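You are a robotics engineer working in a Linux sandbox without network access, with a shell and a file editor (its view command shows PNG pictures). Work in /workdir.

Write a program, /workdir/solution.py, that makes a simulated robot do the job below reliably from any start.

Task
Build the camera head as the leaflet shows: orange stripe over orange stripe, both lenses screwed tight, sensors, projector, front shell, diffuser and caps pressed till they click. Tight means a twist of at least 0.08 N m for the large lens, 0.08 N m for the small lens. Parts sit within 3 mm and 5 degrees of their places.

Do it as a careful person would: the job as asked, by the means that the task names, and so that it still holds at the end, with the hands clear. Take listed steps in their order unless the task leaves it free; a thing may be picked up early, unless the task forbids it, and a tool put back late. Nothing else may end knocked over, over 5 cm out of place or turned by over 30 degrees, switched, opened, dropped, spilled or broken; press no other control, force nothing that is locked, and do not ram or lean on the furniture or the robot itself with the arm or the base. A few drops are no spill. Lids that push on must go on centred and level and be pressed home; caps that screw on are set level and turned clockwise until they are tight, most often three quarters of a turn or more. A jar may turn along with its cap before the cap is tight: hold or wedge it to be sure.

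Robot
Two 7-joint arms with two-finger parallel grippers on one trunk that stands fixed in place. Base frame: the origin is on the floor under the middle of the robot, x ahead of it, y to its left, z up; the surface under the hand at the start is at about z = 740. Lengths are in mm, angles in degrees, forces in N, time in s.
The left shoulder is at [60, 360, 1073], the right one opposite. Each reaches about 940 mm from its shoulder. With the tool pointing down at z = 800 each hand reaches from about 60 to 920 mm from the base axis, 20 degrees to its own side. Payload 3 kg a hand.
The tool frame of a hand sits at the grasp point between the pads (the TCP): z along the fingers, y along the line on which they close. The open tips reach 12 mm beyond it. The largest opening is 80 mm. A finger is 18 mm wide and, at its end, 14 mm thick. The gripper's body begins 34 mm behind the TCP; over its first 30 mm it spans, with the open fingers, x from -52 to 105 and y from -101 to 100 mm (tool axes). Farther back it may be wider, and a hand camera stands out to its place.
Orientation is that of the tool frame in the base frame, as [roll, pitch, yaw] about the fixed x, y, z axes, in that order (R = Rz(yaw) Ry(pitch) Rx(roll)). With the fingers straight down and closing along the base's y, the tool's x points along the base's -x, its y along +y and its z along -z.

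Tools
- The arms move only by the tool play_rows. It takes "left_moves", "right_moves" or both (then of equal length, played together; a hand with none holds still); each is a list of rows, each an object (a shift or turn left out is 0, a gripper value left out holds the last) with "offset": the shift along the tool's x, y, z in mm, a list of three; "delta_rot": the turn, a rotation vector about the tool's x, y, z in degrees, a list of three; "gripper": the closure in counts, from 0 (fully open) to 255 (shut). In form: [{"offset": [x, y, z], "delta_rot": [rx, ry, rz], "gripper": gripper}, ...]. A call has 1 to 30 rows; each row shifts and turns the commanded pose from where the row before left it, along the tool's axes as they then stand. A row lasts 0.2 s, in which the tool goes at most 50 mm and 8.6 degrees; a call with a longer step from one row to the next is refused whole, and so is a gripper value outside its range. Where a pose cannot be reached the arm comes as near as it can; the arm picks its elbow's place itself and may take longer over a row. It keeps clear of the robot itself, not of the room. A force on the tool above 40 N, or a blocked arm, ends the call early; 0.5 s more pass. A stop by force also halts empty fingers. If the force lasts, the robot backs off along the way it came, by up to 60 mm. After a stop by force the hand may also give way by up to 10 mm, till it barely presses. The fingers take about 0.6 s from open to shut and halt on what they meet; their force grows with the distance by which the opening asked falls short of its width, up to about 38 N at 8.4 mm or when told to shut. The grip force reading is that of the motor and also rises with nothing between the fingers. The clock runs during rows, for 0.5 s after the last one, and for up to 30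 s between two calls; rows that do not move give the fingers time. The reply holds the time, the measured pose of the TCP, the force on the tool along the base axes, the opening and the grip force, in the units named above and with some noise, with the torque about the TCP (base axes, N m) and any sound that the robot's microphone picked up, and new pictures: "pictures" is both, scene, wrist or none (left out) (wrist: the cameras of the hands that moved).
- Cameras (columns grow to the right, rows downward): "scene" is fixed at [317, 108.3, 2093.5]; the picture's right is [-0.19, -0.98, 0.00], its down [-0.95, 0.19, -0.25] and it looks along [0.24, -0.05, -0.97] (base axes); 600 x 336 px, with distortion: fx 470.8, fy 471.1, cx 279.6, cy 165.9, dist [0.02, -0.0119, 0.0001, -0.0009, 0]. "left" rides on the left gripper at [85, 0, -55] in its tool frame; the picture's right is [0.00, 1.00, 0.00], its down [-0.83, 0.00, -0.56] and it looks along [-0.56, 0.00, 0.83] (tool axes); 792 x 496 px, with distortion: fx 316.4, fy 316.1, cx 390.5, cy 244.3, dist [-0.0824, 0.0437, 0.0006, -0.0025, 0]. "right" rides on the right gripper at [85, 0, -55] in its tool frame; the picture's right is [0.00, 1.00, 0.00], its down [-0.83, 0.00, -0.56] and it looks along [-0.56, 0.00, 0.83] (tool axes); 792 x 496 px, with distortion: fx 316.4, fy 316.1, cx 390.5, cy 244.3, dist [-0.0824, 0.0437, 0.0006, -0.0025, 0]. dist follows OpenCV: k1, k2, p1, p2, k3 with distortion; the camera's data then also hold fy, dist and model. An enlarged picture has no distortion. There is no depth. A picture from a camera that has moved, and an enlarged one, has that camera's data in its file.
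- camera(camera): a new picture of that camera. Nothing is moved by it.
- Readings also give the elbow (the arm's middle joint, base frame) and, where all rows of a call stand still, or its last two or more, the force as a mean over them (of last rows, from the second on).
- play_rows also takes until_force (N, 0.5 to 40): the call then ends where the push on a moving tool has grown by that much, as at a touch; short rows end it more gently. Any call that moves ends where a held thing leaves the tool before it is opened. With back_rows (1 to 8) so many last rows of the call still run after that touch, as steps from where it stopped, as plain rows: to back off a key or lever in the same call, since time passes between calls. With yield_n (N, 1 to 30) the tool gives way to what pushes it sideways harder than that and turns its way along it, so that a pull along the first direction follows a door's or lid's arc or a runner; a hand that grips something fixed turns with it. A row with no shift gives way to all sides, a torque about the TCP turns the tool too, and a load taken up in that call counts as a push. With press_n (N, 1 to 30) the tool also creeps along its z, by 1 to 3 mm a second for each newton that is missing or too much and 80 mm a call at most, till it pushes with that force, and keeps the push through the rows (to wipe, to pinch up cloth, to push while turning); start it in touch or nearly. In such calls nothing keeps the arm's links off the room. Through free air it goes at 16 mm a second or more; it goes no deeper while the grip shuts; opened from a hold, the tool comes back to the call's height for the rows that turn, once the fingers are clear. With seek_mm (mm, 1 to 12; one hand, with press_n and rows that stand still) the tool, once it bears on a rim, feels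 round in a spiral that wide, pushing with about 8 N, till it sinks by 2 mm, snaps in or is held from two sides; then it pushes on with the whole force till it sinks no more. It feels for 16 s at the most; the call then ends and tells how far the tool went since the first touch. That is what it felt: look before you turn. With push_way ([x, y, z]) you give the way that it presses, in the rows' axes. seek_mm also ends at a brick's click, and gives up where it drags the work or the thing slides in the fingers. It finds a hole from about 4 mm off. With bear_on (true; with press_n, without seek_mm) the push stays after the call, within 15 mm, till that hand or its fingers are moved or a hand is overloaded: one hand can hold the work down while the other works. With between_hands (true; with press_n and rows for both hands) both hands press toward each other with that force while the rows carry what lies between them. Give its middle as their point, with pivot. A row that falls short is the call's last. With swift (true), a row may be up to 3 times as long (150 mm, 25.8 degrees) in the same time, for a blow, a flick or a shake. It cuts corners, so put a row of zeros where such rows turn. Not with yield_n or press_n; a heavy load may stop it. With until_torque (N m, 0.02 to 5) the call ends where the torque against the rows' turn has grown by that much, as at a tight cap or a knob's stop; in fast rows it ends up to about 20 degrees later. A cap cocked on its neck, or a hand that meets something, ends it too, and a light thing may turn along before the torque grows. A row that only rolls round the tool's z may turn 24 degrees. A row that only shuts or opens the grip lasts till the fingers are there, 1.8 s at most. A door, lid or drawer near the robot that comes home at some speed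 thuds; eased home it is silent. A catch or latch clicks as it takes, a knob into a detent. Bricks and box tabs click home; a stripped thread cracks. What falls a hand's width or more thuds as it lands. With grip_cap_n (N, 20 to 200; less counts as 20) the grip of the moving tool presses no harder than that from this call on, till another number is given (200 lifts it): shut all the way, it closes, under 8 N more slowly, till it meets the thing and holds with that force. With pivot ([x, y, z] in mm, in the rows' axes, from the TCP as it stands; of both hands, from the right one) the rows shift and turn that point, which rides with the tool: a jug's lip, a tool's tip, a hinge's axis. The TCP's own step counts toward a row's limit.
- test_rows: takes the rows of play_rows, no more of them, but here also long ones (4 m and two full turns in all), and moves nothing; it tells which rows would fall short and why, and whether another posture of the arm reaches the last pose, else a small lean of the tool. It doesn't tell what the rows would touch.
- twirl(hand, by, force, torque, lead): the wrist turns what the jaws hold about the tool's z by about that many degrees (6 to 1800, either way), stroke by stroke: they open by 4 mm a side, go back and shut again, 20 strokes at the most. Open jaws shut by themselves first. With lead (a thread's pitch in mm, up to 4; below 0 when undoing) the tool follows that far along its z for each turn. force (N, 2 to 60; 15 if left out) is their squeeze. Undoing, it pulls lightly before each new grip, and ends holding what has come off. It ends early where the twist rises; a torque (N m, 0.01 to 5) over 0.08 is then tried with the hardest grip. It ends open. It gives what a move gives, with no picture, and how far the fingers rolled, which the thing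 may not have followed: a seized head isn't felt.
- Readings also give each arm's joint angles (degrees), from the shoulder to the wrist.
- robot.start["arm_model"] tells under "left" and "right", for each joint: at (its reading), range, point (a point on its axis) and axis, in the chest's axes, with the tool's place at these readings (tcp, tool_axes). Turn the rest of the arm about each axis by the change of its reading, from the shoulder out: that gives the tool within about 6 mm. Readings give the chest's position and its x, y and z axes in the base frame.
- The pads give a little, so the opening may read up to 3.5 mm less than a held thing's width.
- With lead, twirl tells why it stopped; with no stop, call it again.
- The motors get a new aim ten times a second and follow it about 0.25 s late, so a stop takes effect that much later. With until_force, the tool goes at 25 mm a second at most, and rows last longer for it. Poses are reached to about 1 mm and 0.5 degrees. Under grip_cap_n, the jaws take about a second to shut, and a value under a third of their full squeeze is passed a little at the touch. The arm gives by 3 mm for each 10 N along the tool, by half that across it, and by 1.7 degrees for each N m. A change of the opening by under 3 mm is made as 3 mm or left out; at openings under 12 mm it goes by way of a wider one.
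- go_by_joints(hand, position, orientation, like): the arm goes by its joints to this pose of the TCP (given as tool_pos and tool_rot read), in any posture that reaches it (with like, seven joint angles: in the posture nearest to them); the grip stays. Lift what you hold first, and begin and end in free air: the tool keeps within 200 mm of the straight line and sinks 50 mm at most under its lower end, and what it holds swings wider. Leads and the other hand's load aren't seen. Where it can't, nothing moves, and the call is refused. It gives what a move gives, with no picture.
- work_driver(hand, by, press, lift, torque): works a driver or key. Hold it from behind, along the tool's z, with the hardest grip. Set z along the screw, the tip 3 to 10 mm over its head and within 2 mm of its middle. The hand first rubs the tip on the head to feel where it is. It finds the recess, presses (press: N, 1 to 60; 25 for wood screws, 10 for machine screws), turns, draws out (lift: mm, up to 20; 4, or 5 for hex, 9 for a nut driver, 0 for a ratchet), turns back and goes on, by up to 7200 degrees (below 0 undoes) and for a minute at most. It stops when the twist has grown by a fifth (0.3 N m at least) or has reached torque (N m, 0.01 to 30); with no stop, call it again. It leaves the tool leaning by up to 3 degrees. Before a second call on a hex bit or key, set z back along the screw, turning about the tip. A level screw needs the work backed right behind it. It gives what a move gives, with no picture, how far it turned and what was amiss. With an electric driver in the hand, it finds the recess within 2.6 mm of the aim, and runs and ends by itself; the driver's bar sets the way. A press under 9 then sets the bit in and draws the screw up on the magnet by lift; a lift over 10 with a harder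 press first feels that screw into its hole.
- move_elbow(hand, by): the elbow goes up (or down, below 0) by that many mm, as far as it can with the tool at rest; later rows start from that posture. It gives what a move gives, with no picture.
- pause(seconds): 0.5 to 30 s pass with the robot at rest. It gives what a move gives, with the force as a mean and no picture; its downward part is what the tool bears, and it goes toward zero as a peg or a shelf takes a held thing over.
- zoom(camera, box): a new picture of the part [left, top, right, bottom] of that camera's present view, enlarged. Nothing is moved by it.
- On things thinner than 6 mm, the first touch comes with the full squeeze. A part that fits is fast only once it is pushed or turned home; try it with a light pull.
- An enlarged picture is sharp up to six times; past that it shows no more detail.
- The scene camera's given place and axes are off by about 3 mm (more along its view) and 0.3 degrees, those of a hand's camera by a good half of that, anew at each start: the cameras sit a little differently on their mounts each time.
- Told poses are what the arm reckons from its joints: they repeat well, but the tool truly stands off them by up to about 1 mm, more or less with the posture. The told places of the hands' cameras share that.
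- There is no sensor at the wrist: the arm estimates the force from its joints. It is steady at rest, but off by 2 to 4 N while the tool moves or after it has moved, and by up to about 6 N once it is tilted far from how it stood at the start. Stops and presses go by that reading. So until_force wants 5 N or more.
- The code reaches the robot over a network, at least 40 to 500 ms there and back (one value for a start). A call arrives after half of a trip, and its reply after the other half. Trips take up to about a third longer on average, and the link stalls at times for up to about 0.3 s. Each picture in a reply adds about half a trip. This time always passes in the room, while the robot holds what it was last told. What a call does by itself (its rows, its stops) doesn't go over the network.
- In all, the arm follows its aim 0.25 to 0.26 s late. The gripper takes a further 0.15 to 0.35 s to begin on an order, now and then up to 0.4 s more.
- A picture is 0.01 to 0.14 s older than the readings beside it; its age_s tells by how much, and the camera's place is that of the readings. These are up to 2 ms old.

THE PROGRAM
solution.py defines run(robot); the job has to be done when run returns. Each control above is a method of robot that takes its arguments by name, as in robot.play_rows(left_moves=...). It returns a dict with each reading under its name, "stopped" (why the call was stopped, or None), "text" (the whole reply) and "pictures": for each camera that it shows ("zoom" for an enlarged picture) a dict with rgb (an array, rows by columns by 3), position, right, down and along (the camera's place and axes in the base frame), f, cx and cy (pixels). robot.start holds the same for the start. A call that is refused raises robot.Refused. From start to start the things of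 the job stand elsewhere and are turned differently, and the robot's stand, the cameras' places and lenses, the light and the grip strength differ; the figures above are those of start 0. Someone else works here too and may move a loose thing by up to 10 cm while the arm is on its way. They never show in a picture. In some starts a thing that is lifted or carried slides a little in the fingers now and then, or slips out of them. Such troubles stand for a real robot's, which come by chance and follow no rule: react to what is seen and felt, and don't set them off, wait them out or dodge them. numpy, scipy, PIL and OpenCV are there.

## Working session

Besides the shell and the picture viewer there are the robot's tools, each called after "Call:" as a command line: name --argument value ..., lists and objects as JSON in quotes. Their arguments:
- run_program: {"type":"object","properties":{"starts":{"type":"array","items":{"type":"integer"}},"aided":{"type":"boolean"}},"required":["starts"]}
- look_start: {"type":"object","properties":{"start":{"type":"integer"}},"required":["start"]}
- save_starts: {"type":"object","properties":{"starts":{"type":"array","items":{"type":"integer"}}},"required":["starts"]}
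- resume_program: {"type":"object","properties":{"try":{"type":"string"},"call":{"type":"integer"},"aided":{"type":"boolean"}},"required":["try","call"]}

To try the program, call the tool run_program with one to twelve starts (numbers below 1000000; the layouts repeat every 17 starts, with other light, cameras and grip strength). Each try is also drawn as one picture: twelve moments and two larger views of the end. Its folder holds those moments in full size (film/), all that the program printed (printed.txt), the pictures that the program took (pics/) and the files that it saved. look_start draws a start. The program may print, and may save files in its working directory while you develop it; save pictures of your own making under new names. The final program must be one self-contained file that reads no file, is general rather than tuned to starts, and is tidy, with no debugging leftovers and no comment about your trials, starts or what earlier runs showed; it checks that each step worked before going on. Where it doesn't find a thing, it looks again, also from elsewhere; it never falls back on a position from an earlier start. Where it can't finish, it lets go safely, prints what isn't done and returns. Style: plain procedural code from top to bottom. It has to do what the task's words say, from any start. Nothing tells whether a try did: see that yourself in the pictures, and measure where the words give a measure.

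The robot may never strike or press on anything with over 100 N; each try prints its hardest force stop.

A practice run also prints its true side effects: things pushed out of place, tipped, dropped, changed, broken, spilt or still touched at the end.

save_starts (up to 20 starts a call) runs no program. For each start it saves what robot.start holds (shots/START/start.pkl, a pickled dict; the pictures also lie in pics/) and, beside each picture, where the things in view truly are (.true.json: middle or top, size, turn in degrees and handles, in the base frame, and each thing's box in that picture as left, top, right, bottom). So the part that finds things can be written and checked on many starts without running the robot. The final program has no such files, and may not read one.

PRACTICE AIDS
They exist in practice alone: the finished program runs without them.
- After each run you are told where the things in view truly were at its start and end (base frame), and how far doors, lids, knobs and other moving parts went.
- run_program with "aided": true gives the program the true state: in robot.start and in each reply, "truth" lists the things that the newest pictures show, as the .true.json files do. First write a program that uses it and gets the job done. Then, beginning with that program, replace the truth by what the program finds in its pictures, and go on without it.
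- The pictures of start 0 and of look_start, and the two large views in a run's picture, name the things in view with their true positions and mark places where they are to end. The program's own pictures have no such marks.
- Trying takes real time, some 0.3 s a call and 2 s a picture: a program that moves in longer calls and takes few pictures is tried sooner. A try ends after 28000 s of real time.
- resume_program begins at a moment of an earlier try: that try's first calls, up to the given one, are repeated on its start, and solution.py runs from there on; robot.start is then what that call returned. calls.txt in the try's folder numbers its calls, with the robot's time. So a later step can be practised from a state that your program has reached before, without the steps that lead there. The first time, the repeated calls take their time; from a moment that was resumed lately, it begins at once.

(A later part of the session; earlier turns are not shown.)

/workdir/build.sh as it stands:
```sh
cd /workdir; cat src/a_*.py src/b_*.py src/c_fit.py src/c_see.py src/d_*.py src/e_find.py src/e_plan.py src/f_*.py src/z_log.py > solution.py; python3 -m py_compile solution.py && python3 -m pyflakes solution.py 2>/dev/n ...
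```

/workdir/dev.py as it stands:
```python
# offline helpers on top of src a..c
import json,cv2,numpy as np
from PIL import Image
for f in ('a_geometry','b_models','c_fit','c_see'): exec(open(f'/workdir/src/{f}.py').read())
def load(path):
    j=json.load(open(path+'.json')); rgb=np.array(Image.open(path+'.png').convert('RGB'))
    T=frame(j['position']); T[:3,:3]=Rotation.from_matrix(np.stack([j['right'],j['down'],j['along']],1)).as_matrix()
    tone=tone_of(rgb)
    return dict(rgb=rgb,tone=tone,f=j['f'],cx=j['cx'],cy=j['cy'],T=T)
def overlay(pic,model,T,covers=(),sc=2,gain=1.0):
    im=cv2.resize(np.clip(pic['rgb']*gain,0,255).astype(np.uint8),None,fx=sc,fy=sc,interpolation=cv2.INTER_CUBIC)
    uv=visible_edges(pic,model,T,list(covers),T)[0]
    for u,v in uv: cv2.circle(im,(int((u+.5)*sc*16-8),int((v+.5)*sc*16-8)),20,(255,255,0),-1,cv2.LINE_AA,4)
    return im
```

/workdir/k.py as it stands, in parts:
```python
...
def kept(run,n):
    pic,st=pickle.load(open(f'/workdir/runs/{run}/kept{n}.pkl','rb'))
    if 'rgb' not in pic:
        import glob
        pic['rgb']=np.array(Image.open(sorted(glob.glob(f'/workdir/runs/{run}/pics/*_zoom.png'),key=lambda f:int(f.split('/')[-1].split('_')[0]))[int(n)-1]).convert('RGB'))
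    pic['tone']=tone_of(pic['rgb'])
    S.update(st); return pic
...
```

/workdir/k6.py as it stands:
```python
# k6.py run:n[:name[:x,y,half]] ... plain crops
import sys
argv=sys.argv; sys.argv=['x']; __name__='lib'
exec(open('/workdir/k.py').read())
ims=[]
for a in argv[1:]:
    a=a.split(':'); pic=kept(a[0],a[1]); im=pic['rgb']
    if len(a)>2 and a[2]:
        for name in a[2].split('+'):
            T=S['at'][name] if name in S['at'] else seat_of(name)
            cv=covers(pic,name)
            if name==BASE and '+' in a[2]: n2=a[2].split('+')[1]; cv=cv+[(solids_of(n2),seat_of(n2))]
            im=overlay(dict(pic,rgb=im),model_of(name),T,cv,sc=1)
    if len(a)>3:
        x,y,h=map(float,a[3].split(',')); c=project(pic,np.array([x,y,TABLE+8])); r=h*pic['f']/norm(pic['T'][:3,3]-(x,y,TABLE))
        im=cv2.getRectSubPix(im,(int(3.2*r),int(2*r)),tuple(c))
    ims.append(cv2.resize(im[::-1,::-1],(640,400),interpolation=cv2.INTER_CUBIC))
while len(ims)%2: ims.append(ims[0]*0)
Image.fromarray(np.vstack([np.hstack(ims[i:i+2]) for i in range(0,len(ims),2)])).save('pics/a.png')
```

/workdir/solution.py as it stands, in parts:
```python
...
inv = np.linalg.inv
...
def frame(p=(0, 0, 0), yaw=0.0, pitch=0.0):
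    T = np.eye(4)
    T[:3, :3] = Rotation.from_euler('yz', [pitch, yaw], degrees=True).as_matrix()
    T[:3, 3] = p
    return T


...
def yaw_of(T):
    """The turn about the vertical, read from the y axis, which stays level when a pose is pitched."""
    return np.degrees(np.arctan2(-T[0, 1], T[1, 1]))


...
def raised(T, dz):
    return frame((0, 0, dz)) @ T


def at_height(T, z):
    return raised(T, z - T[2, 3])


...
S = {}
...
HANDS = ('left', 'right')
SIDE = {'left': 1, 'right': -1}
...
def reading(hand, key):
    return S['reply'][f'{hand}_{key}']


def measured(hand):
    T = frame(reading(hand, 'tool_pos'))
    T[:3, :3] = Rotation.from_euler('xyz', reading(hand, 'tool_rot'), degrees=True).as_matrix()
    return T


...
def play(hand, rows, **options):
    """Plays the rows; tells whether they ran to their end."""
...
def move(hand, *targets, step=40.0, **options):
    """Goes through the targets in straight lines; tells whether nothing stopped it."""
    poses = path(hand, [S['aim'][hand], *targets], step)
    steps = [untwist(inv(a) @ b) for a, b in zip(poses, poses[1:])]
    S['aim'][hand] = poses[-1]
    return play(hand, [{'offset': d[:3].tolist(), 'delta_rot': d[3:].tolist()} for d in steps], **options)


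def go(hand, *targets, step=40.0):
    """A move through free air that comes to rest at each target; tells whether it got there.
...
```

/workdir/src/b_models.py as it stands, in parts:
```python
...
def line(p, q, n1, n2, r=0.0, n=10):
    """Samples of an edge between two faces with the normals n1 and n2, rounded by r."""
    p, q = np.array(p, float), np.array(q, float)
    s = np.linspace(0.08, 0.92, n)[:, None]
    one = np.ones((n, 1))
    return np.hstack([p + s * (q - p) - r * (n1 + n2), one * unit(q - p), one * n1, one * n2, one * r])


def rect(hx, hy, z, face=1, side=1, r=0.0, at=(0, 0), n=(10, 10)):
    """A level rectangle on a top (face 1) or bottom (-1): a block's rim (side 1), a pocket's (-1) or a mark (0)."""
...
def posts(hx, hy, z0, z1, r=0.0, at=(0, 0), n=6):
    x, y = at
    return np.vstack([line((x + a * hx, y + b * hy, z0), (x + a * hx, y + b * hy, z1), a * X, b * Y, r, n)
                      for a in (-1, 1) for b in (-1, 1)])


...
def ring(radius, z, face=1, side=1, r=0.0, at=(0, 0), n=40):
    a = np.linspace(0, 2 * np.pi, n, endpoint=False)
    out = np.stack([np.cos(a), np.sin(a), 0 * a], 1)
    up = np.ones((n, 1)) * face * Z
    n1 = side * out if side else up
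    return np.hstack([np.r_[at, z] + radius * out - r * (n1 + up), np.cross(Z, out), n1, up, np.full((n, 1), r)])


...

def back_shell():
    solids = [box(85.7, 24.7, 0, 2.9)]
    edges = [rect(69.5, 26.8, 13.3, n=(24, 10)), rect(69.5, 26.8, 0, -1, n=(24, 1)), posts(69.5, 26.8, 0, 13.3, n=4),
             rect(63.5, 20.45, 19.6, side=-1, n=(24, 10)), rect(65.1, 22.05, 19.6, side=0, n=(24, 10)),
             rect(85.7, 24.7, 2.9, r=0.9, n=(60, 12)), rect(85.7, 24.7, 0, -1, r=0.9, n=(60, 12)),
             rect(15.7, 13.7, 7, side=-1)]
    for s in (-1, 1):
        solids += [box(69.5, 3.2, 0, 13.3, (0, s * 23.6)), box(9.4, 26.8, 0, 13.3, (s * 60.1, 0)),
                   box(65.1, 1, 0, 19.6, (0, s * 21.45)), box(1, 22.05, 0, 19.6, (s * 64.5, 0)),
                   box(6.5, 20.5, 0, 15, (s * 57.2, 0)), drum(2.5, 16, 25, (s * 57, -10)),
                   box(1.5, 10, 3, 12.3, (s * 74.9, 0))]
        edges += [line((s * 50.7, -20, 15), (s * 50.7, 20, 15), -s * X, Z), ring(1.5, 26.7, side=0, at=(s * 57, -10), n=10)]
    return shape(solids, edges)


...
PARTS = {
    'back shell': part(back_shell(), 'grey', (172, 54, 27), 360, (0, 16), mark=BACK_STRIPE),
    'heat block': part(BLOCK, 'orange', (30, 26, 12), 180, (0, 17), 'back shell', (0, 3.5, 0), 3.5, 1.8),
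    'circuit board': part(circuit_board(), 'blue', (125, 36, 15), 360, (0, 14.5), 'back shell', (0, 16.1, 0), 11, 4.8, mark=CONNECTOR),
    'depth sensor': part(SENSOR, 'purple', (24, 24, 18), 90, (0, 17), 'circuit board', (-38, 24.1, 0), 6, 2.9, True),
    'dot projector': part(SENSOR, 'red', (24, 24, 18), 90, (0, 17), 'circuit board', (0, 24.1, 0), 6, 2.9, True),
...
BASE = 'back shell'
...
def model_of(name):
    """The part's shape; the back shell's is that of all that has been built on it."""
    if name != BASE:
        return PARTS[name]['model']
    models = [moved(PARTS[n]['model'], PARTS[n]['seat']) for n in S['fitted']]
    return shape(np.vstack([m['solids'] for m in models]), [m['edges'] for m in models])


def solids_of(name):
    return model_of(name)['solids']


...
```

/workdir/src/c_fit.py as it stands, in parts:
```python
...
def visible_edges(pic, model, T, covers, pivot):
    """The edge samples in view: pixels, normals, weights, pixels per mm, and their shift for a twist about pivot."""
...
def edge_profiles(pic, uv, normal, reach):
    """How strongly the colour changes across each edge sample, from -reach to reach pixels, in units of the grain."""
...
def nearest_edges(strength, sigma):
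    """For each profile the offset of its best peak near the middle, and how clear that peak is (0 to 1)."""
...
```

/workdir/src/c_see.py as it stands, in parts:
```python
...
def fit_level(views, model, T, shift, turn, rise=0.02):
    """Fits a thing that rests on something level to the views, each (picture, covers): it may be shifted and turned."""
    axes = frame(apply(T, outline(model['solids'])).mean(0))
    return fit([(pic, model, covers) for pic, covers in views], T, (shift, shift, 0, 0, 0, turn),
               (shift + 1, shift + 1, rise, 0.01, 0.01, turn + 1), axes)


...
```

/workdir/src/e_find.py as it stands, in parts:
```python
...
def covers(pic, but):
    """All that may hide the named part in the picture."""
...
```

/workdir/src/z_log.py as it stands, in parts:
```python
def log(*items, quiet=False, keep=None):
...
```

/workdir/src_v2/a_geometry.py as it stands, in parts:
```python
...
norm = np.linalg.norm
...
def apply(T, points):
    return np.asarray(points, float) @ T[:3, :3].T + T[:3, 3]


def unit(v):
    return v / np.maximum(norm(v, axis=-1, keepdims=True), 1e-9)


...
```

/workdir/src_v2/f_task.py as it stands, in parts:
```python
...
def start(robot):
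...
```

```bash
cd /workdir && sed -n '/===== first/,/===== second/p' runs/031_start146/log.txt | cut -c1-260 | head -7; sed -n '/===== second/,/===== small/p' runs/031_start144/log.txt | grep -E "in hand|gripped" | head -9; sed -n '/===== second/,/===== small/p' runs/031_start136/log.txt | grep -E "in hand" | head -7;  python3 k6.py "031_start136:64:first bumper" "031_start144:79" "031_start144:78:front shell" "031_start136:70:front shell"
```

```text
536 ===== first bumper [-11 -31 -3 165 -2 46 -12] [5 58 42 77 -41 60 -30]
536 plan first bumper True 29.2 left (180, 0)
548 inspect first bumper 0.99 (425.9 124.2 740.0 y-128.0) [-0.4 -0.3 0.2] #79
554 at grip True [-0.01 -0.01 0.18] #80
557 stopped stopped in row 1 (left hand): the force on the tool passed its limit at 40 N (the readings are from after the stop); the commanded pose is now the measured one
558 gripped 47.4 35.6
558 in hand 0.91 0.91 [-0.05 -0.08 -0.32] #81
452 gripped 14.5 36.7
452 in hand 0.25 0.31 [-0.02 -0.24 -0.88] #72
459 in hand 0.34 0.36 [0.14 0.61 1.38] #73
480 gripped 47.5 36.5
480 in hand 0.86 0.87 [-0.24 0.19 0.01] #76
488 in hand 0.89 0.9 [-0.48 0.32 0.01] #79
503 in hand 0.88 0.87 [-0.53 0.35 -0.05] #80
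514 in hand 0.85 0.85 [-0.53 0.35 -0.08] #81
526 in hand 0.85 0.82 [-0.53 0.35 -0.07] #82
402 in hand 0.94 0.87 [-0.35 0.09 -0.37] #68
410 in hand 0.87 0.87 [-0.91 0.36 0] #71
425 in hand 0.86 0.88 [-1.02 0.33 0.2] #72
436 in hand 0.87 0.87 [-1.02 0.33 0.19] #73
446 in hand 0.86 0.87 [-1.04 0.35 0.2] #74
457 in hand 0.89 0.89 [-0.99 0.31 0.18] #75
481 in hand 0.91 0.89 [-0.66 0.29 -0.25] #76
```

View /workdir/pics/a.png

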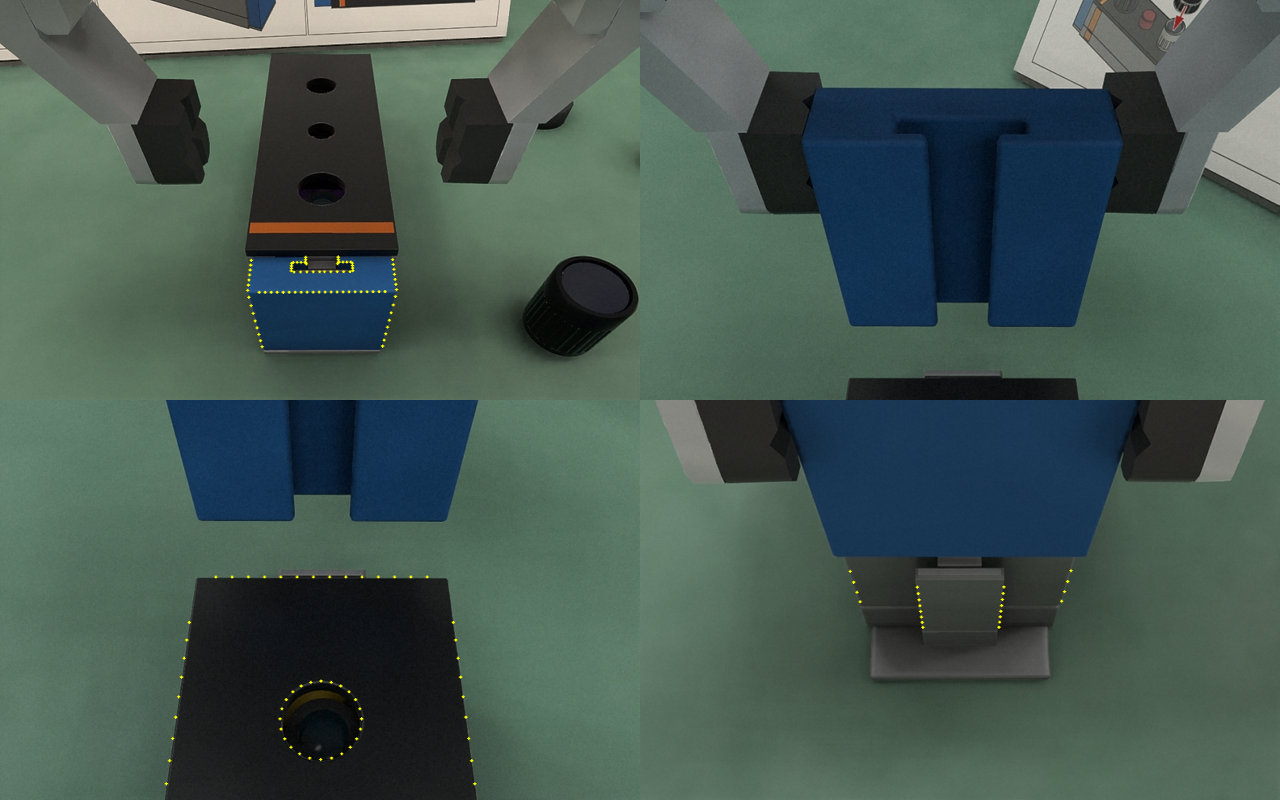

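```bash
cd /workdir && grep -E "touch" runs/031_start144/log.txt | sed -n '/^494/,/^548/p' | cut -c1-60 | awk '{printf "%s | ", $0} NR%3==0 {print ""}'; python3 k6.py "031_start144:80" "031_start144:80:front shell" "031_start136:72" "031_start136:72:front shell"
```

```text
494 touch (0, 0) 41.26 [0.24 -0.01] [0.44 -0.11] [-0.7 -1.2  | 498 touch (0, 0.7) 41.76 [0.38 0.35] [0.78 0.25] [-1.9 -1 0. | 502 touch (0, -0.7) 41.76 [-0.2 -0.27] [0.2 0.03] [-1 -2.4 - | 
506 touch (0.8, 0) 41.96 [0.62 0.38] [0.52 0.28] [0.2 -1.1 - | 510 touch (-0.8, 0) 41.36 [0.66 -0.3] [0.46 0] [-0.4 -0.8 0. | 514 touch (0.8, 0.8) 41.96 [0.23 -0.54] [0.53 -0.14] [-1.7 - | 
518 touch (-0.8, -0.8) 41.76 [0.55 0.11] [0.65 0.01] [-0.3 - | 521 touch (-0.8, 0.8) 41.96 [0.17 0.38] [0.47 0.18] [0.3 -2. | 525 touch (0.8, -0.8) 41.96 [0.11 -0.2] [0.31 -0.3] [-0.2 -0 | 
529 touch (0, 1.4) 41.86 [0.83 -0.19] [0.73 -0.19] [-0.6 0.1 | 533 touch (0, -1.4) 41.76 [0.05 -0.23] [0.05 -0.33] [-1.1 -1 | 536 touch (1.6, 0.4) 41.76 [0.36 -0.04] [0.46 0.06] [-1 -1.8 | 
541 touch (-1.6, -0.4) 41.66 [0.52 0.81] [0.92 0.31] [-0.6 - | 544 touch (1.6, -0.4) 41.66 [0.05 0.08] [0.15 0.08] [-1.9 -2 | 548 touch (-1.6, 0.4) 41.76 [0.33 0.29] [0.23 0.19] [-0.5 -0 | 
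```

View /workdir/pics/a.png

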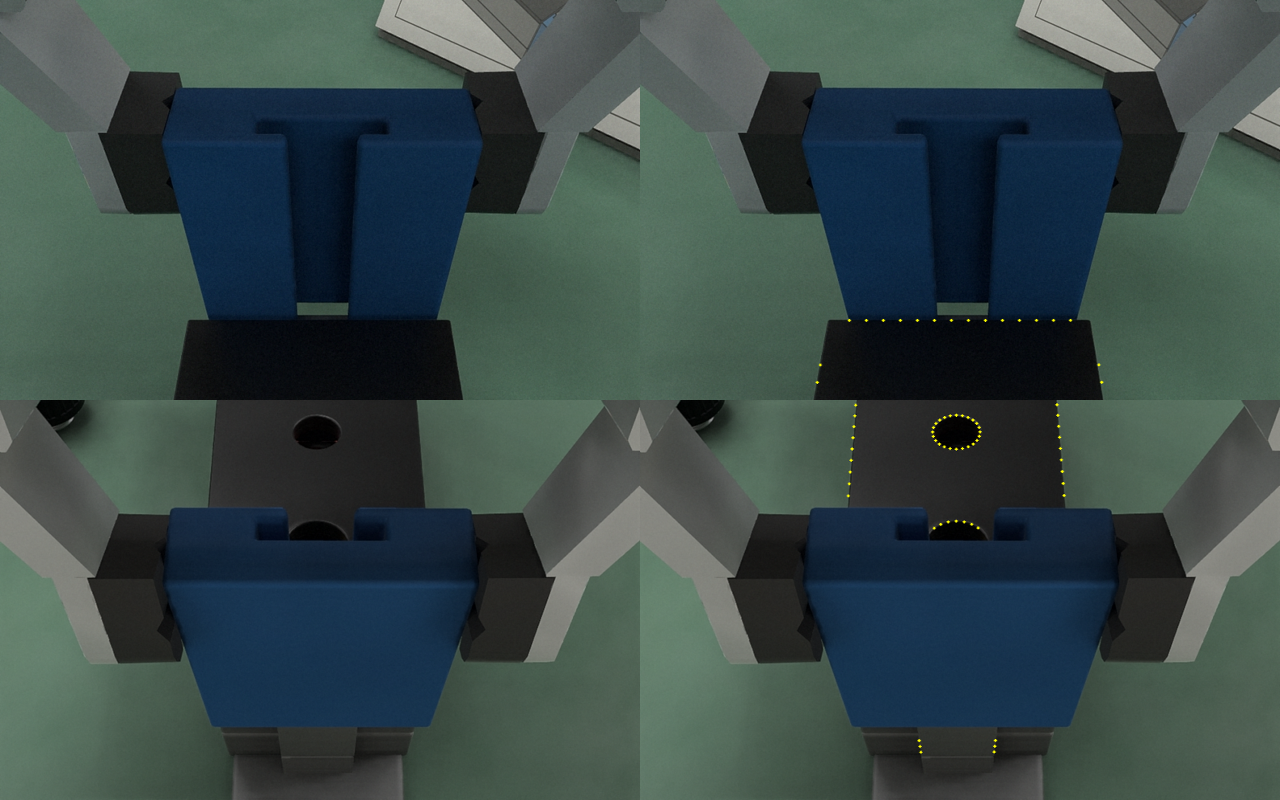

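```bash
cd /workdir && cat > bs.py <<'EOF'
import sys,glob,re,numpy as np
rows=[]
for pat in sys.argv[1:]:
  for d in sorted(glob.glob(f'runs/{pat}_start*')):
    step=None; seq=[]
    for l in open(d+'/log.txt'):
        if '=====' in l: step=l.split('===== ')[1].split(' [')[0]
        if not step or 'bumper' not in step: continue
        m=re.search(r'plan \w+ bumper True \S+ (\w+) \((-?\d+), (-?\d+)\)',l)
        if m: hand,gy,tilt=m[1],abs(int(m[2])),int(m[3]); n=0
        m=re.search(r'inspect back shell \S+ \(.* y(\S+)\)',l)
        if m: by=float(m[1])+(180 if 'first' in step else 0)
        m=re.search(r' seat \S+ \[(.*?)\]',l)
        if m: sz=float(m[1].split()[2])
        m=re.search(r'at grip \S+ \[(.*?)\]',l)
        if m: gz=float(m[1].split()[2])
        m=re.search(r'in hand .*?\[(.*?)\]',l)
        if m: ih=[float(v) for v in m[1].split()]
        m=re.search(r'touch \((\S+), (\S+)\) (\S+) \[(.*?)\] \[(.*?)\]',l)
        if m:
            n+=1; s=np.array([float(m[1]),float(m[2])])*(1 if gy==0 else -1); e=np.array([float(v) for v in m[4].split()]); a=np.radians(by)
            e=np.array([[np.cos(a),np.sin(a)],[-np.sin(a),np.cos(a)]])@e
            rows.append((gy,tilt,*(s+e),float(m[3])<33,n,sz,gz,ih[0],ih[2]))
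R=np.array(rows)
for gy in (0,180):
    r=R[R[:,0]==gy]; ok=r[r[:,4]==1]; print(gy,'touches',len(r),'in',len(ok),'first try',(ok[:,5]==1).sum(),'of',(r[:,5]==1).sum(),'mean',ok[:,2:4].mean(0).round(2),'sd',ok[:,2:4].std(0).round(2))
    f=r[r[:,5]==1]
    for v in sorted(f.tolist(),key=lambda v:v[2]): print('   ','IN ' if v[4] else 'no ',np.round(v[1:4],2),np.round(v[6:],2))
EOF
python3 bs.py 025 028 031
```

```text
0 touches 145 in 19 first try 10 of 25 mean [ 0.1  -0.06] sd [0.64 0.38]
    IN  [ 0.   -0.25 -0.06] [ 1.    0.67 -0.61  0.11]
    IN  [ 0.   -0.16 -0.45] [ 0.4   0.61  0.03 -0.11]
    IN  [ 0.   -0.06  0.11] [ 0.11  0.25  0.06 -0.07]
    IN  [ 0.   -0.02 -0.24] [ 1.04  0.8  -0.19  0.07]
    no  [0.   0.01 0.2 ] [ 0.11  0.98 -0.16  0.59]
    no  [-15.     0.04  -0.12] [ 0.64  0.51 -0.15  0.04]
    IN  [0.   0.16 0.1 ] [ 0.29  0.38  0.28 -0.45]
    IN  [0.   0.17 0.31] [ 0.13  0.4  -0.08 -0.17]
    no  [ 0.    0.18 -0.16] [-0.31  0.44 -0.48  0.01]
    no  [ 0.    0.19 -0.04] [ 1.06  0.48 -0.23  0.18]
    no  [-8.    0.29 -0.15] [-0.05  0.44 -1.52 10.3 ]
    IN  [-8.    0.38  0.45] [ 0.47  0.73  2.6  -4.4 ]
    IN  [-15.     0.41   0.02] [ 0.3   0.61 -0.27  0.19]
    IN  [ 0.    0.56 -0.5 ] [ 0.07  0.71 -0.19 -0.18]
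    IN  [ 0.    0.61 -0.01] [0.25 0.01 0.27 0.36]
    no  [0.   0.75 0.31] [ 0.18  0.59 -0.82  1.1 ]
    no  [-15.     0.8    0.12] [0.54 0.85 3.27 0.49]
    no  [ 0.    0.87 -0.2 ] [-0.23 -0.05 -0.16 -0.05]
    no  [ 0.    0.89 -0.12] [ 0.66  0.28 -2.41  3.75]
    no  [0.   1.01 0.03] [ 0.53  0.42 -0.36  0.39]
    no  [0.   1.1  0.02] [ 0.21  0.39 -0.04  0.08]
    no  [0.   1.13 0.03] [1.22 0.76 0.   0.04]
    no  [0.   1.19 0.05] [ 0.32  0.7  -0.04 -0.07]
    no  [0.   1.24 0.37] [ 0.55  0.53  0.13 -0.24]
    no  [ 0.    1.33 -0.45] [ 0.85  0.68 -5.31  7.36]
180 touches 149 in 47 first try 14 of 33 mean [-0.04 -0.04] sd [0.67 0.41]
    no  [ 0.   -0.59  0.04] [ 0.8   0.91 -2.22  2.14]
    no  [ 0.   -0.27 -0.31] [ 0.24  0.45 -0.92  1.  ]
    IN  [ 0.   -0.25  0.08] [ 0.69  0.41 -0.4   0.35]
    no  [ 0.   -0.22  0.18] [ 0.6   1.18  0.3  -0.28]
    IN  [ 0.   -0.21  0.06] [-0.17  0.35 -0.05 -0.04]
    no  [ 0.   -0.12 -0.09] [ 0.32  0.74 -0.02  0.17]
    no  [ 0.   -0.11 -0.52] [0.38 0.52 0.03 0.35]
    no  [ 0.   -0.11 -0.51] [ 0.82  1.08 -0.73  0.85]
    no  [15.   -0.07 -0.44] [-0.19  0.78  0.09 -0.11]
    IN  [ 0.   -0.01 -0.32] [ 0.43  0.64 -0.18  1.19]
    IN  [ 0.    0.03 -0.35] [ 0.13  0.74  0.06 -0.2 ]
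    no  [0.   0.04 0.38] [ 0.29  0.56 -0.06 -0.33]
    IN  [ 0.    0.08 -0.38] [-0.4  -0.06 -1.66  2.16]
    IN  [ 0.    0.09 -0.19] [-0.21 -0.01  0.09 -0.25]
    IN  [ 0.    0.19 -0.25] [-0.08  0.49  0.4  -0.67]
    IN  [0.   0.2  0.59] [ 0.34  0.72 -0.52  0.83]
    IN  [ 0.    0.22 -0.01] [ 0.27  0.65 -0.53  1.52]
    no  [ 0.    0.23 -0.13] [ 0.18  0.59 -1.2   1.31]
    no  [0.   0.24 0.29] [ 0.06  0.47 -0.11 -0.13]
    no  [ 1.5e+01  2.8e-01 -1.0e-02] [ 0.84  0.78 -0.91  0.  ]
    no  [0.   0.33 0.36] [ 0.94  0.84 -1.36  1.8 ]
    IN  [0.   0.34 0.18] [-0.6   0.19 -0.11 -0.23]
    IN  [0.   0.36 0.31] [-0.17  0.35 -0.52  1.03]
    no  [ 0.    0.38 -0.12] [-0.24  0.71 -0.82  0.27]
    IN  [ 0.    0.4  -0.17] [ 0.21  0.81 -0.1   0.07]
    no  [0.   0.43 0.34] [ 0.42  0.57 -1.19  1.01]
    no  [ 0.    0.44 -0.56] [ 0.29 -0.05  0.18  0.9 ]
    no  [ 0.    0.45 -0.66] [ 0.07  0.38 -0.91  1.11]
    no  [0.   0.46 0.16] [ 0.06  0.18 -0.78  0.86]
    IN  [ 0.    0.48 -0.19] [ 0.07  0.38 -1.26  1.2 ]
    no  [0.   0.48 0.29] [ 0.6   0.54 -0.1   0.11]
    IN  [0.   0.5  0.36] [ 0.39  0.63  1.5  -0.61]
    no  [ 0.    0.76 -0.23] [ 0.52 -0.04  0.   -0.15]
```

```bash
cd /workdir && cat r.py; awk '$2>484 && $2<496' runs/031_start144/calls.txt | tr '\n' ';'; awk '$2>404 && $2<412' runs/031_start136/calls.txt | tr '\n' ';'; ls runs/031_start144/state*
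```

```text
import sys
sys.argv=['x']
exec(open('/workdir/k.py').read().split("if __name__")[0])
pic=kept('016_start102',9)
T=seat_of('front shell')
m=PARTS['front shell']['model']
e=[m['edges']]
for s in (-1,1):
    e+=[rect(1.5,10,29,at=(s*74.9,0),n=(3,10)),posts(1.5,10,0,29,at=(s*74.9,0)),rect(2,5,29,at=(s*71.5,0),n=(3,1))]
mm=shape(m['solids'],e)
o=overlay(pic,mm,T,covers(pic,'front shell'),sc=2,gain=1.6)[::-1,::-1]
p=cv2.resize(np.clip(pic['rgb']*1.6,0,255).astype(np.uint8),None,fx=2,fy=2)[::-1,::-1]
Image.fromarray(np.hstack([o[200:720,480:1120],p[200:720,480:1120]])).save('pics/a.png')
292 485.5 s play_rows;293 485.7 s zoom;294 487.8 s play_rows;295 488.0 s zoom;296 488.4 s zoom;297 489.9 s play_rows;298 491.6 s play_rows;299 492.8 s play_rows;300 494.4 s play_rows;301 495.4 s play_rows;259 408.0 s play_rows;260 408.1 s zoom;261 410.4 s play_rows;262 410.5 s zoom;263 410.7 s zoom;runs/031_start144/state_1013.pkl
runs/031_start144/state_142.pkl
runs/031_start144/state_186.pkl
runs/031_start144/state_270.pkl
runs/031_start144/state_337.pkl
runs/031_start144/state_382.pkl
runs/031_start144/state_430.pkl
runs/031_start144/state_49.pkl
runs/031_start144/state_610.pkl
runs/031_start144/state_774.pkl
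runs/031_start144/state_82.pkl
runs/031_start144/state_938.pkl
runs/031_start144/state_978.pkl
```

```bash
cd /workdir && cat > x_bump.py <<'EOF'

def log(*a, **k): pass

def run(robot):
    hand = 'right' if robot.start['right_grip_force'] > 10 else 'left'
    S.update({'robot': robot, 'reply': robot.start, 'held': None, 'clicked': False})
    S['aim'] = {h: measured(h) for h in HANDS}
    S['shoulder'] = {h: np.array([60, 360 * SIDE[h], 1073.]) for h in HANDS}
    top = measured(hand)
    for cap, force in ((200, 8), (200, 14), (20, 8), (20, 14)):
        play(hand, [{'gripper': 255}, {}, {}], grip_cap_n=cap)
        out = []
        for shift in [(x, y) for y in (0, 0.5, -0.5) for x in (0, -0.6, 0.6, -1.2)]:
            T = frame(frame(yaw=yaw_of(top))[:3, :2] @ shift) @ top
            go(hand, T, step=12)
            e = (inv(frame(yaw=yaw_of(top))) @ (measured(hand) - top))[:2, 3]
            move(hand, raised(T, -16), step=2, until_force=force)
            d = top[2, 3] - measured(hand)[2, 3]
            S['aim'][hand] = at_height(T, measured(hand)[2, 3])
            out.append(f'({e[0]:.1f},{e[1]:.1f}):{d:.1f}')
            move(hand, T, step=8)
        print(cap, force, reading(hand, 'finger_gap'), reading(hand, 'grip_force'), ' '.join(out))
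EOF
sh build.sh; cat x_bump.py >> solution.py
```

```text
(no output)
```

Call:
resume_program --try "031_start144" --call 299

```text
start 144: the program ran to its end; ended at 694 s after 148 calls; force stops 0; side effects: ch bumper0 is still touched; picture: runs/032_start144/film.png
truly, at the start (base frame, mm): camera back shell middle [596.0, 39.0, 753.0], turned 40.0 degrees; copper heat block middle [382.0, 126.0, 746.0], turned -35.0 degrees; circuit board middle [576.0, 203.0, 747.0], turned 41.0 degrees; end bumper middle [750.0, -97.0, 762.0], turned -63.0 degrees; end bumper middle [608.0, 312.0, 762.0], turned -77.0 degrees; depth sensor middle [750.0, 54.0, 749.0], turned -116.0 degrees; dot projector middle [692.0, 193.0, 749.0], turned -56.0 degrees; colour sensor middle [729.0, 320.0, 749.0], turned -105.0 degrees; camera front shell middle [475.0, -236.0, 758.0], turned -71.0 degrees; large lens middle [587.0, -89.0, 758.0], turned -100.0 degrees; large lens cap middle [694.0, -162.0, 746.0], turned -90.0 degrees; small lens middle [645.0, -169.0, 755.0], turned -99.0 degrees; small lens cap middle [714.0, -215.0, 746.0], turned -158.0 degrees; projector diffuser middle [565.0, -261.0, 747.0], turned -119.0 degrees
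truly, at the end (base frame, mm): camera back shell middle [595.0, 37.0, 753.0], turned 39.0 degrees; circuit board middle [596.0, 37.0, 763.0], turned 39.0 degrees; end bumper middle [656.0, 87.0, 808.0], turned 39.0 degrees; end bumper middle [535.0, -12.0, 765.0], turned -141.0 degrees; depth sensor middle [566.0, 13.0, 773.0], turned -141.0 degrees; dot projector middle [596.0, 37.0, 773.0], turned -141.0 degrees; colour sensor middle [625.0, 61.0, 773.0], turned -141.0 degrees; camera front shell middle [595.0, 37.0, 772.0], turned 39.0 degrees; large lens middle [587.0, -89.0, 758.0], turned -100.0 degrees; large lens cap middle [694.0, -162.0, 746.0], turned -90.0 degrees; small lens middle [645.0, -169.0, 755.0], turned -99.0 degrees; small lens cap middle [714.0, -215.0, 746.0], turned -158.0 degrees; leaflet middle [914.0, -14.0, 873.0], turned -96.0 degrees
200 8 47.5 37.3 (0.0,0.0):16.0 (-0.3,0.1):15.8 (0.6,-0.0):2.7 (-0.8,0.7):2.2 (-0.1,0.6):2.7 (0.0,0.5):2.2 (0.4,0.5):2.0 (-1.1,0.7):2.1 (-0.3,-0.3):2.1 (-0.0,-0.5):2.1 (0.4,-0.7):2.2 (-0.8,-0.4):2.1
200 14 47.5 37.3 (0.1,0.2):3.0 (-0.2,0.1):16.5 (0.1,0.2):2.3 (-1.1,0.4):16.7 (0.3,1.2):1.8 (-0.8,0.6):2.1 (-0.1,0.7):2.6 (-0.7,0.7):2.2 (-0.3,-0.2):2.2 (-0.4,-0.6):2.7 (0.6,-0.6):2.1 (-0.8,-0.4):2.1
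20 8 48.2 20.7 (-0.1,-0.3):2.1 (-1.0,0.7):2.0 (0.5,0.2):2.0 (-1.0,0.5):16.7 (-0.1,0.7):2.1 (-0.5,0.8):2.2 (0.3,0.7):2.2 (-0.9,0.3):16.4 (-0.2,0.1):16.1 (-0.2,0.1):2.1 (0.7,0.1):2.1 (-1.1,-0.8):2.0
20 14 48.2 21.2 (0.2,0.4):2.0 (-0.1,0.6):16.8 (0.4,-0.1):15.8 (-0.4,0.5):2.2 (-0.2,0.7):1.9 (-0.8,0.6):2.0 (0.2,0.4):2.2 (-0.7,0.9):2.2 (-0.5,-0.2):3.7 (-0.8,-0.3):16.1 (0.4,-0.5):3.4 (-0.5,-0.2):16.2
```

```bash
cd /workdir && sh build.sh && cat > eg.py <<'EOF'
import sys,glob,re
argv=sys.argv; sys.argv=['x']; __name__='lib'
exec(open('/workdir/k.py').read())
G={'wall top':rect(69.5,26.8,13.3,n=(24,10)),'wall foot':rect(69.5,26.8,0,-1,n=(24,1)),'posts':posts(69.5,26.8,0,13.3,n=4),
 'lip in':rect(63.5,20.45,19.6,side=-1,n=(24,10)),'lip out':rect(65.1,22.05,19.6,side=0,n=(24,10)),'lip out1':rect(65.1,22.05,19.6,n=(24,10)),
 'lip foot':rect(65.1,22.05,13.3,-1,n=(24,10)),
 'plate top':rect(85.7,24.7,2.9,r=.9,n=(60,12)),'plate foot':rect(85.7,24.7,0,-1,r=.9,n=(60,12)),'pocket':rect(15.7,13.7,7,side=-1),
 'ledge':np.vstack([line((s*50.7,-20,15),(s*50.7,20,15),-s*X,Z) for s in(-1,1)]),'pins':np.vstack([ring(1.5,26.7,side=0,at=(s*57,-10),n=10) for s in (-1,1)]),
 'rail':np.vstack([rect(1.5,10,12.3,at=(s*74.9,0),n=(3,10)) for s in(-1,1)])}
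acc={}
for d in sorted(glob.glob('runs/031_start*'))+glob.glob('runs/028_start*'):
    for l in open(d+'/log.txt'):
        m=re.search(r'inspect back shell (\S+) \((\S+) (\S+) (\S+) y(\S+)\).*#(\d+)',l)
        if not m or float(m[1])<.6: continue
        pic=kept(d[5:],m[6])
        if 'front shell' in S['fitted']: break
        T=frame([float(m[i]) for i in (2,3,4)],float(m[5])); sol=solids_of(BASE); eye=apply(inv(T),pic['T'][:3,3])
        sol=sol[sol[:,6]==0]
        for k,E in G.items():
            view=unit(eye-E[:,:3]); both=((E[:,6:9]*view).sum(1)>0)&((E[:,9:12]*view).sum(1)>0)
            for tag,sel in (('crease',both),('outline',~both)):
              for t2,s2 in (('long',abs(E[:,3])>.5),('short',abs(E[:,3])<=.5)):
                if not (sel&s2).any(): continue
                uv,normal,w,scale,_=visible_edges(pic,{'solids':sol,'edges':E[sel&s2]},T,covers(pic,BASE),T)
                if len(uv)<2: continue
                width=np.maximum(.25*scale,1.2); err,clear=nearest_edges(edge_profiles(pic,uv,normal,int(3*width.max())+4),width)
                hit=(np.abs(err)<1.2*width)*np.minimum(1.3*clear,1)
                a=acc.setdefault((k,t2,tag),np.zeros(3)); a+=(len(hit),hit.sum(),w.sum())
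for k,a in acc.items(): print(k,int(a[0]),round(a[1]/a[0],2),'w',round(a[2]/a[0],1))
EOF
python3 eg.py | sort
```

```text
('ledge', 'short', 'crease') 849 0.91 w 1.0
('ledge', 'short', 'outline') 260 1.0 w 1.0
('lip foot', 'long', 'outline') 1372 0.55 w 1.0
('lip foot', 'short', 'outline') 670 0.13 w 1.0
('lip in', 'long', 'crease') 3464 0.98 w 1.0
('lip in', 'long', 'outline') 1344 1.0 w 1.0
('lip in', 'short', 'crease') 805 0.89 w 1.0
('lip in', 'short', 'outline') 670 0.98 w 1.0
('lip out', 'long', 'crease') 4866 0.75 w 1.0
('lip out', 'short', 'crease') 1766 0.52 w 1.0
('lip out1', 'long', 'crease') 1336 0.81 w 1.0
('lip out1', 'long', 'outline') 3530 0.72 w 1.0
('lip out1', 'short', 'crease') 670 0.61 w 1.0
('lip out1', 'short', 'outline') 1095 0.47 w 1.0
('pins', 'long', 'crease') 1439 0.92 w 1.0
('pins', 'short', 'crease') 357 0.92 w 1.0
('plate foot', 'long', 'outline') 128 0.51 w 1.0
('plate foot', 'short', 'outline') 300 0.92 w 1.0
('plate top', 'long', 'crease') 128 0.4 w 0.3
('plate top', 'long', 'outline') 168 0.77 w 1.0
('plate top', 'short', 'crease') 300 0.61 w 0.3
('plate top', 'short', 'outline') 1409 0.92 w 1.0
('pocket', 'long', 'crease') 290 1.0 w 1.0
('pocket', 'long', 'outline') 370 0.49 w 1.0
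('pocket', 'short', 'crease') 600 0.9 w 1.0
('pocket', 'short', 'outline') 260 0.99 w 1.0
('posts', 'short', 'crease') 192 0.57 w 1.0
('posts', 'short', 'outline') 441 0.72 w 1.0
('rail', 'long', 'crease') 341 0.66 w 1.0
('rail', 'long', 'outline') 670 0.87 w 1.0
('rail', 'short', 'crease') 1590 0.27 w 1.0
('rail', 'short', 'outline') 1769 0.61 w 1.0
('wall foot', 'long', 'outline') 1345 0.65 w 1.0
('wall top', 'long', 'crease') 1302 0.94 w 1.0
('wall top', 'long', 'outline') 2950 0.91 w 1.0
('wall top', 'short', 'crease') 530 0.72 w 1.0
('wall top', 'short', 'outline') 928 0.75 w 1.0
```

```bash
cd /workdir && cat > eg2.py <<'EOF'
import sys,glob,re
argv=sys.argv; sys.argv=['x']; __name__='lib'
exec(open('/workdir/k.py').read())
src=open('src/b_models.py').read()
V={'old':[], 'no lip':[(', rect(65.1, 22.05, 19.6, side=0, n=(24, 10))','')],
   'no lip, foot':[(', rect(65.1, 22.05, 19.6, side=0, n=(24, 10))',''),(', rect(69.5, 26.8, 0, -1, n=(24, 1))','')]}
M={}
for k,subs in V.items():
    t=src
    for a,b in subs: assert a in t; t=t.replace(a,b)
    g=dict(globals()); exec(t,g); M[k]=g['back_shell']()
rng=np.random.default_rng(0); res={k:[] for k in V}
for d in sorted(glob.glob('runs/031_start*'))[int(argv[1])::2]:
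    for l in open(d+'/log.txt'):
        m=re.search(r'inspect back shell (\S+) \((\S+) (\S+) (\S+) y(\S+)\).*#(\d+)',l)
        if not m or float(m[1])<.6: continue
        pic=kept(d[5:],m[6]); T=frame([float(m[i]) for i in (2,3,4)],float(m[5]))
        G=T@frame((*rng.uniform(-6,6,2),0),rng.uniform(-4,4))
        for k in V:
            PARTS[BASE]['model']=M[k]
            P,s=fit_level([(pic,covers(pic,BASE))],model_of(BASE),G,8,7)
            F,f=fit_level([(pic,covers(pic,BASE))],model_of(BASE),T@frame((25,20,0),20),8,7)
            res[k].append((len(S['fitted']),s,norm((P-T)[:2,3]),f))
for k,r in res.items():
    r=np.array(r)
    for lo,hi in ((1,2),(3,6),(7,14)):
        q=r[(r[:,0]>=lo)&(r[:,0]<=hi)]; print(k,lo,len(q),'score',np.percentile(q[:,1],[0,10,50]).round(2),'off>1.2',(q[:,2]>1.2).sum(),np.sort(q[q[:,2]>1.2][:,1]).round(2),'false max',q[:,3].max().round(2))
EOF
(python3 eg2.py 0 > /tmp/e0.txt &  python3 eg2.py 1 > /tmp/e1.txt; wait); cat /tmp/e0.txt /tmp/e1.txt
```

```text
old 1 23 score [0.64 0.75 0.86] off>1.2 1 [0.64] false max 0.3
old 3 28 score [0.78 0.82 0.88] off>1.2 0 [] false max 0.43
old 7 29 score [0.76 0.82 0.89] off>1.2 0 [] false max 0.4
no lip 1 23 score [0.62 0.74 0.87] off>1.2 0 [] false max 0.3
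no lip 3 28 score [0.85 0.86 0.91] off>1.2 0 [] false max 0.45
no lip 7 29 score [0.76 0.82 0.89] off>1.2 0 [] false max 0.4
no lip, foot 1 23 score [0.6  0.75 0.91] off>1.2 0 [] false max 0.31
no lip, foot 3 28 score [0.85 0.86 0.91] off>1.2 0 [] false max 0.45
no lip, foot 7 29 score [0.75 0.82 0.89] off>1.2 0 [] false max 0.4
old 1 25 score [0.62 0.79 0.86] off>1.2 0 [] false max 0.3
old 3 33 score [0.81 0.83 0.88] off>1.2 0 [] false max 0.5
old 7 33 score [0.77 0.84 0.9 ] off>1.2 0 [] false max 0.32
no lip 1 25 score [0.59 0.78 0.87] off>1.2 0 [] false max 0.35
no lip 3 33 score [0.86 0.88 0.92] off>1.2 0 [] false max 0.48
no lip 7 33 score [0.77 0.84 0.9 ] off>1.2 0 [] false max 0.32
no lip, foot 1 25 score [0.56 0.81 0.9 ] off>1.2 0 [] false max 0.33
no lip, foot 3 33 score [0.86 0.88 0.92] off>1.2 0 [] false max 0.48
no lip, foot 7 33 score [0.77 0.84 0.9 ] off>1.2 0 [] false max 0.32
```

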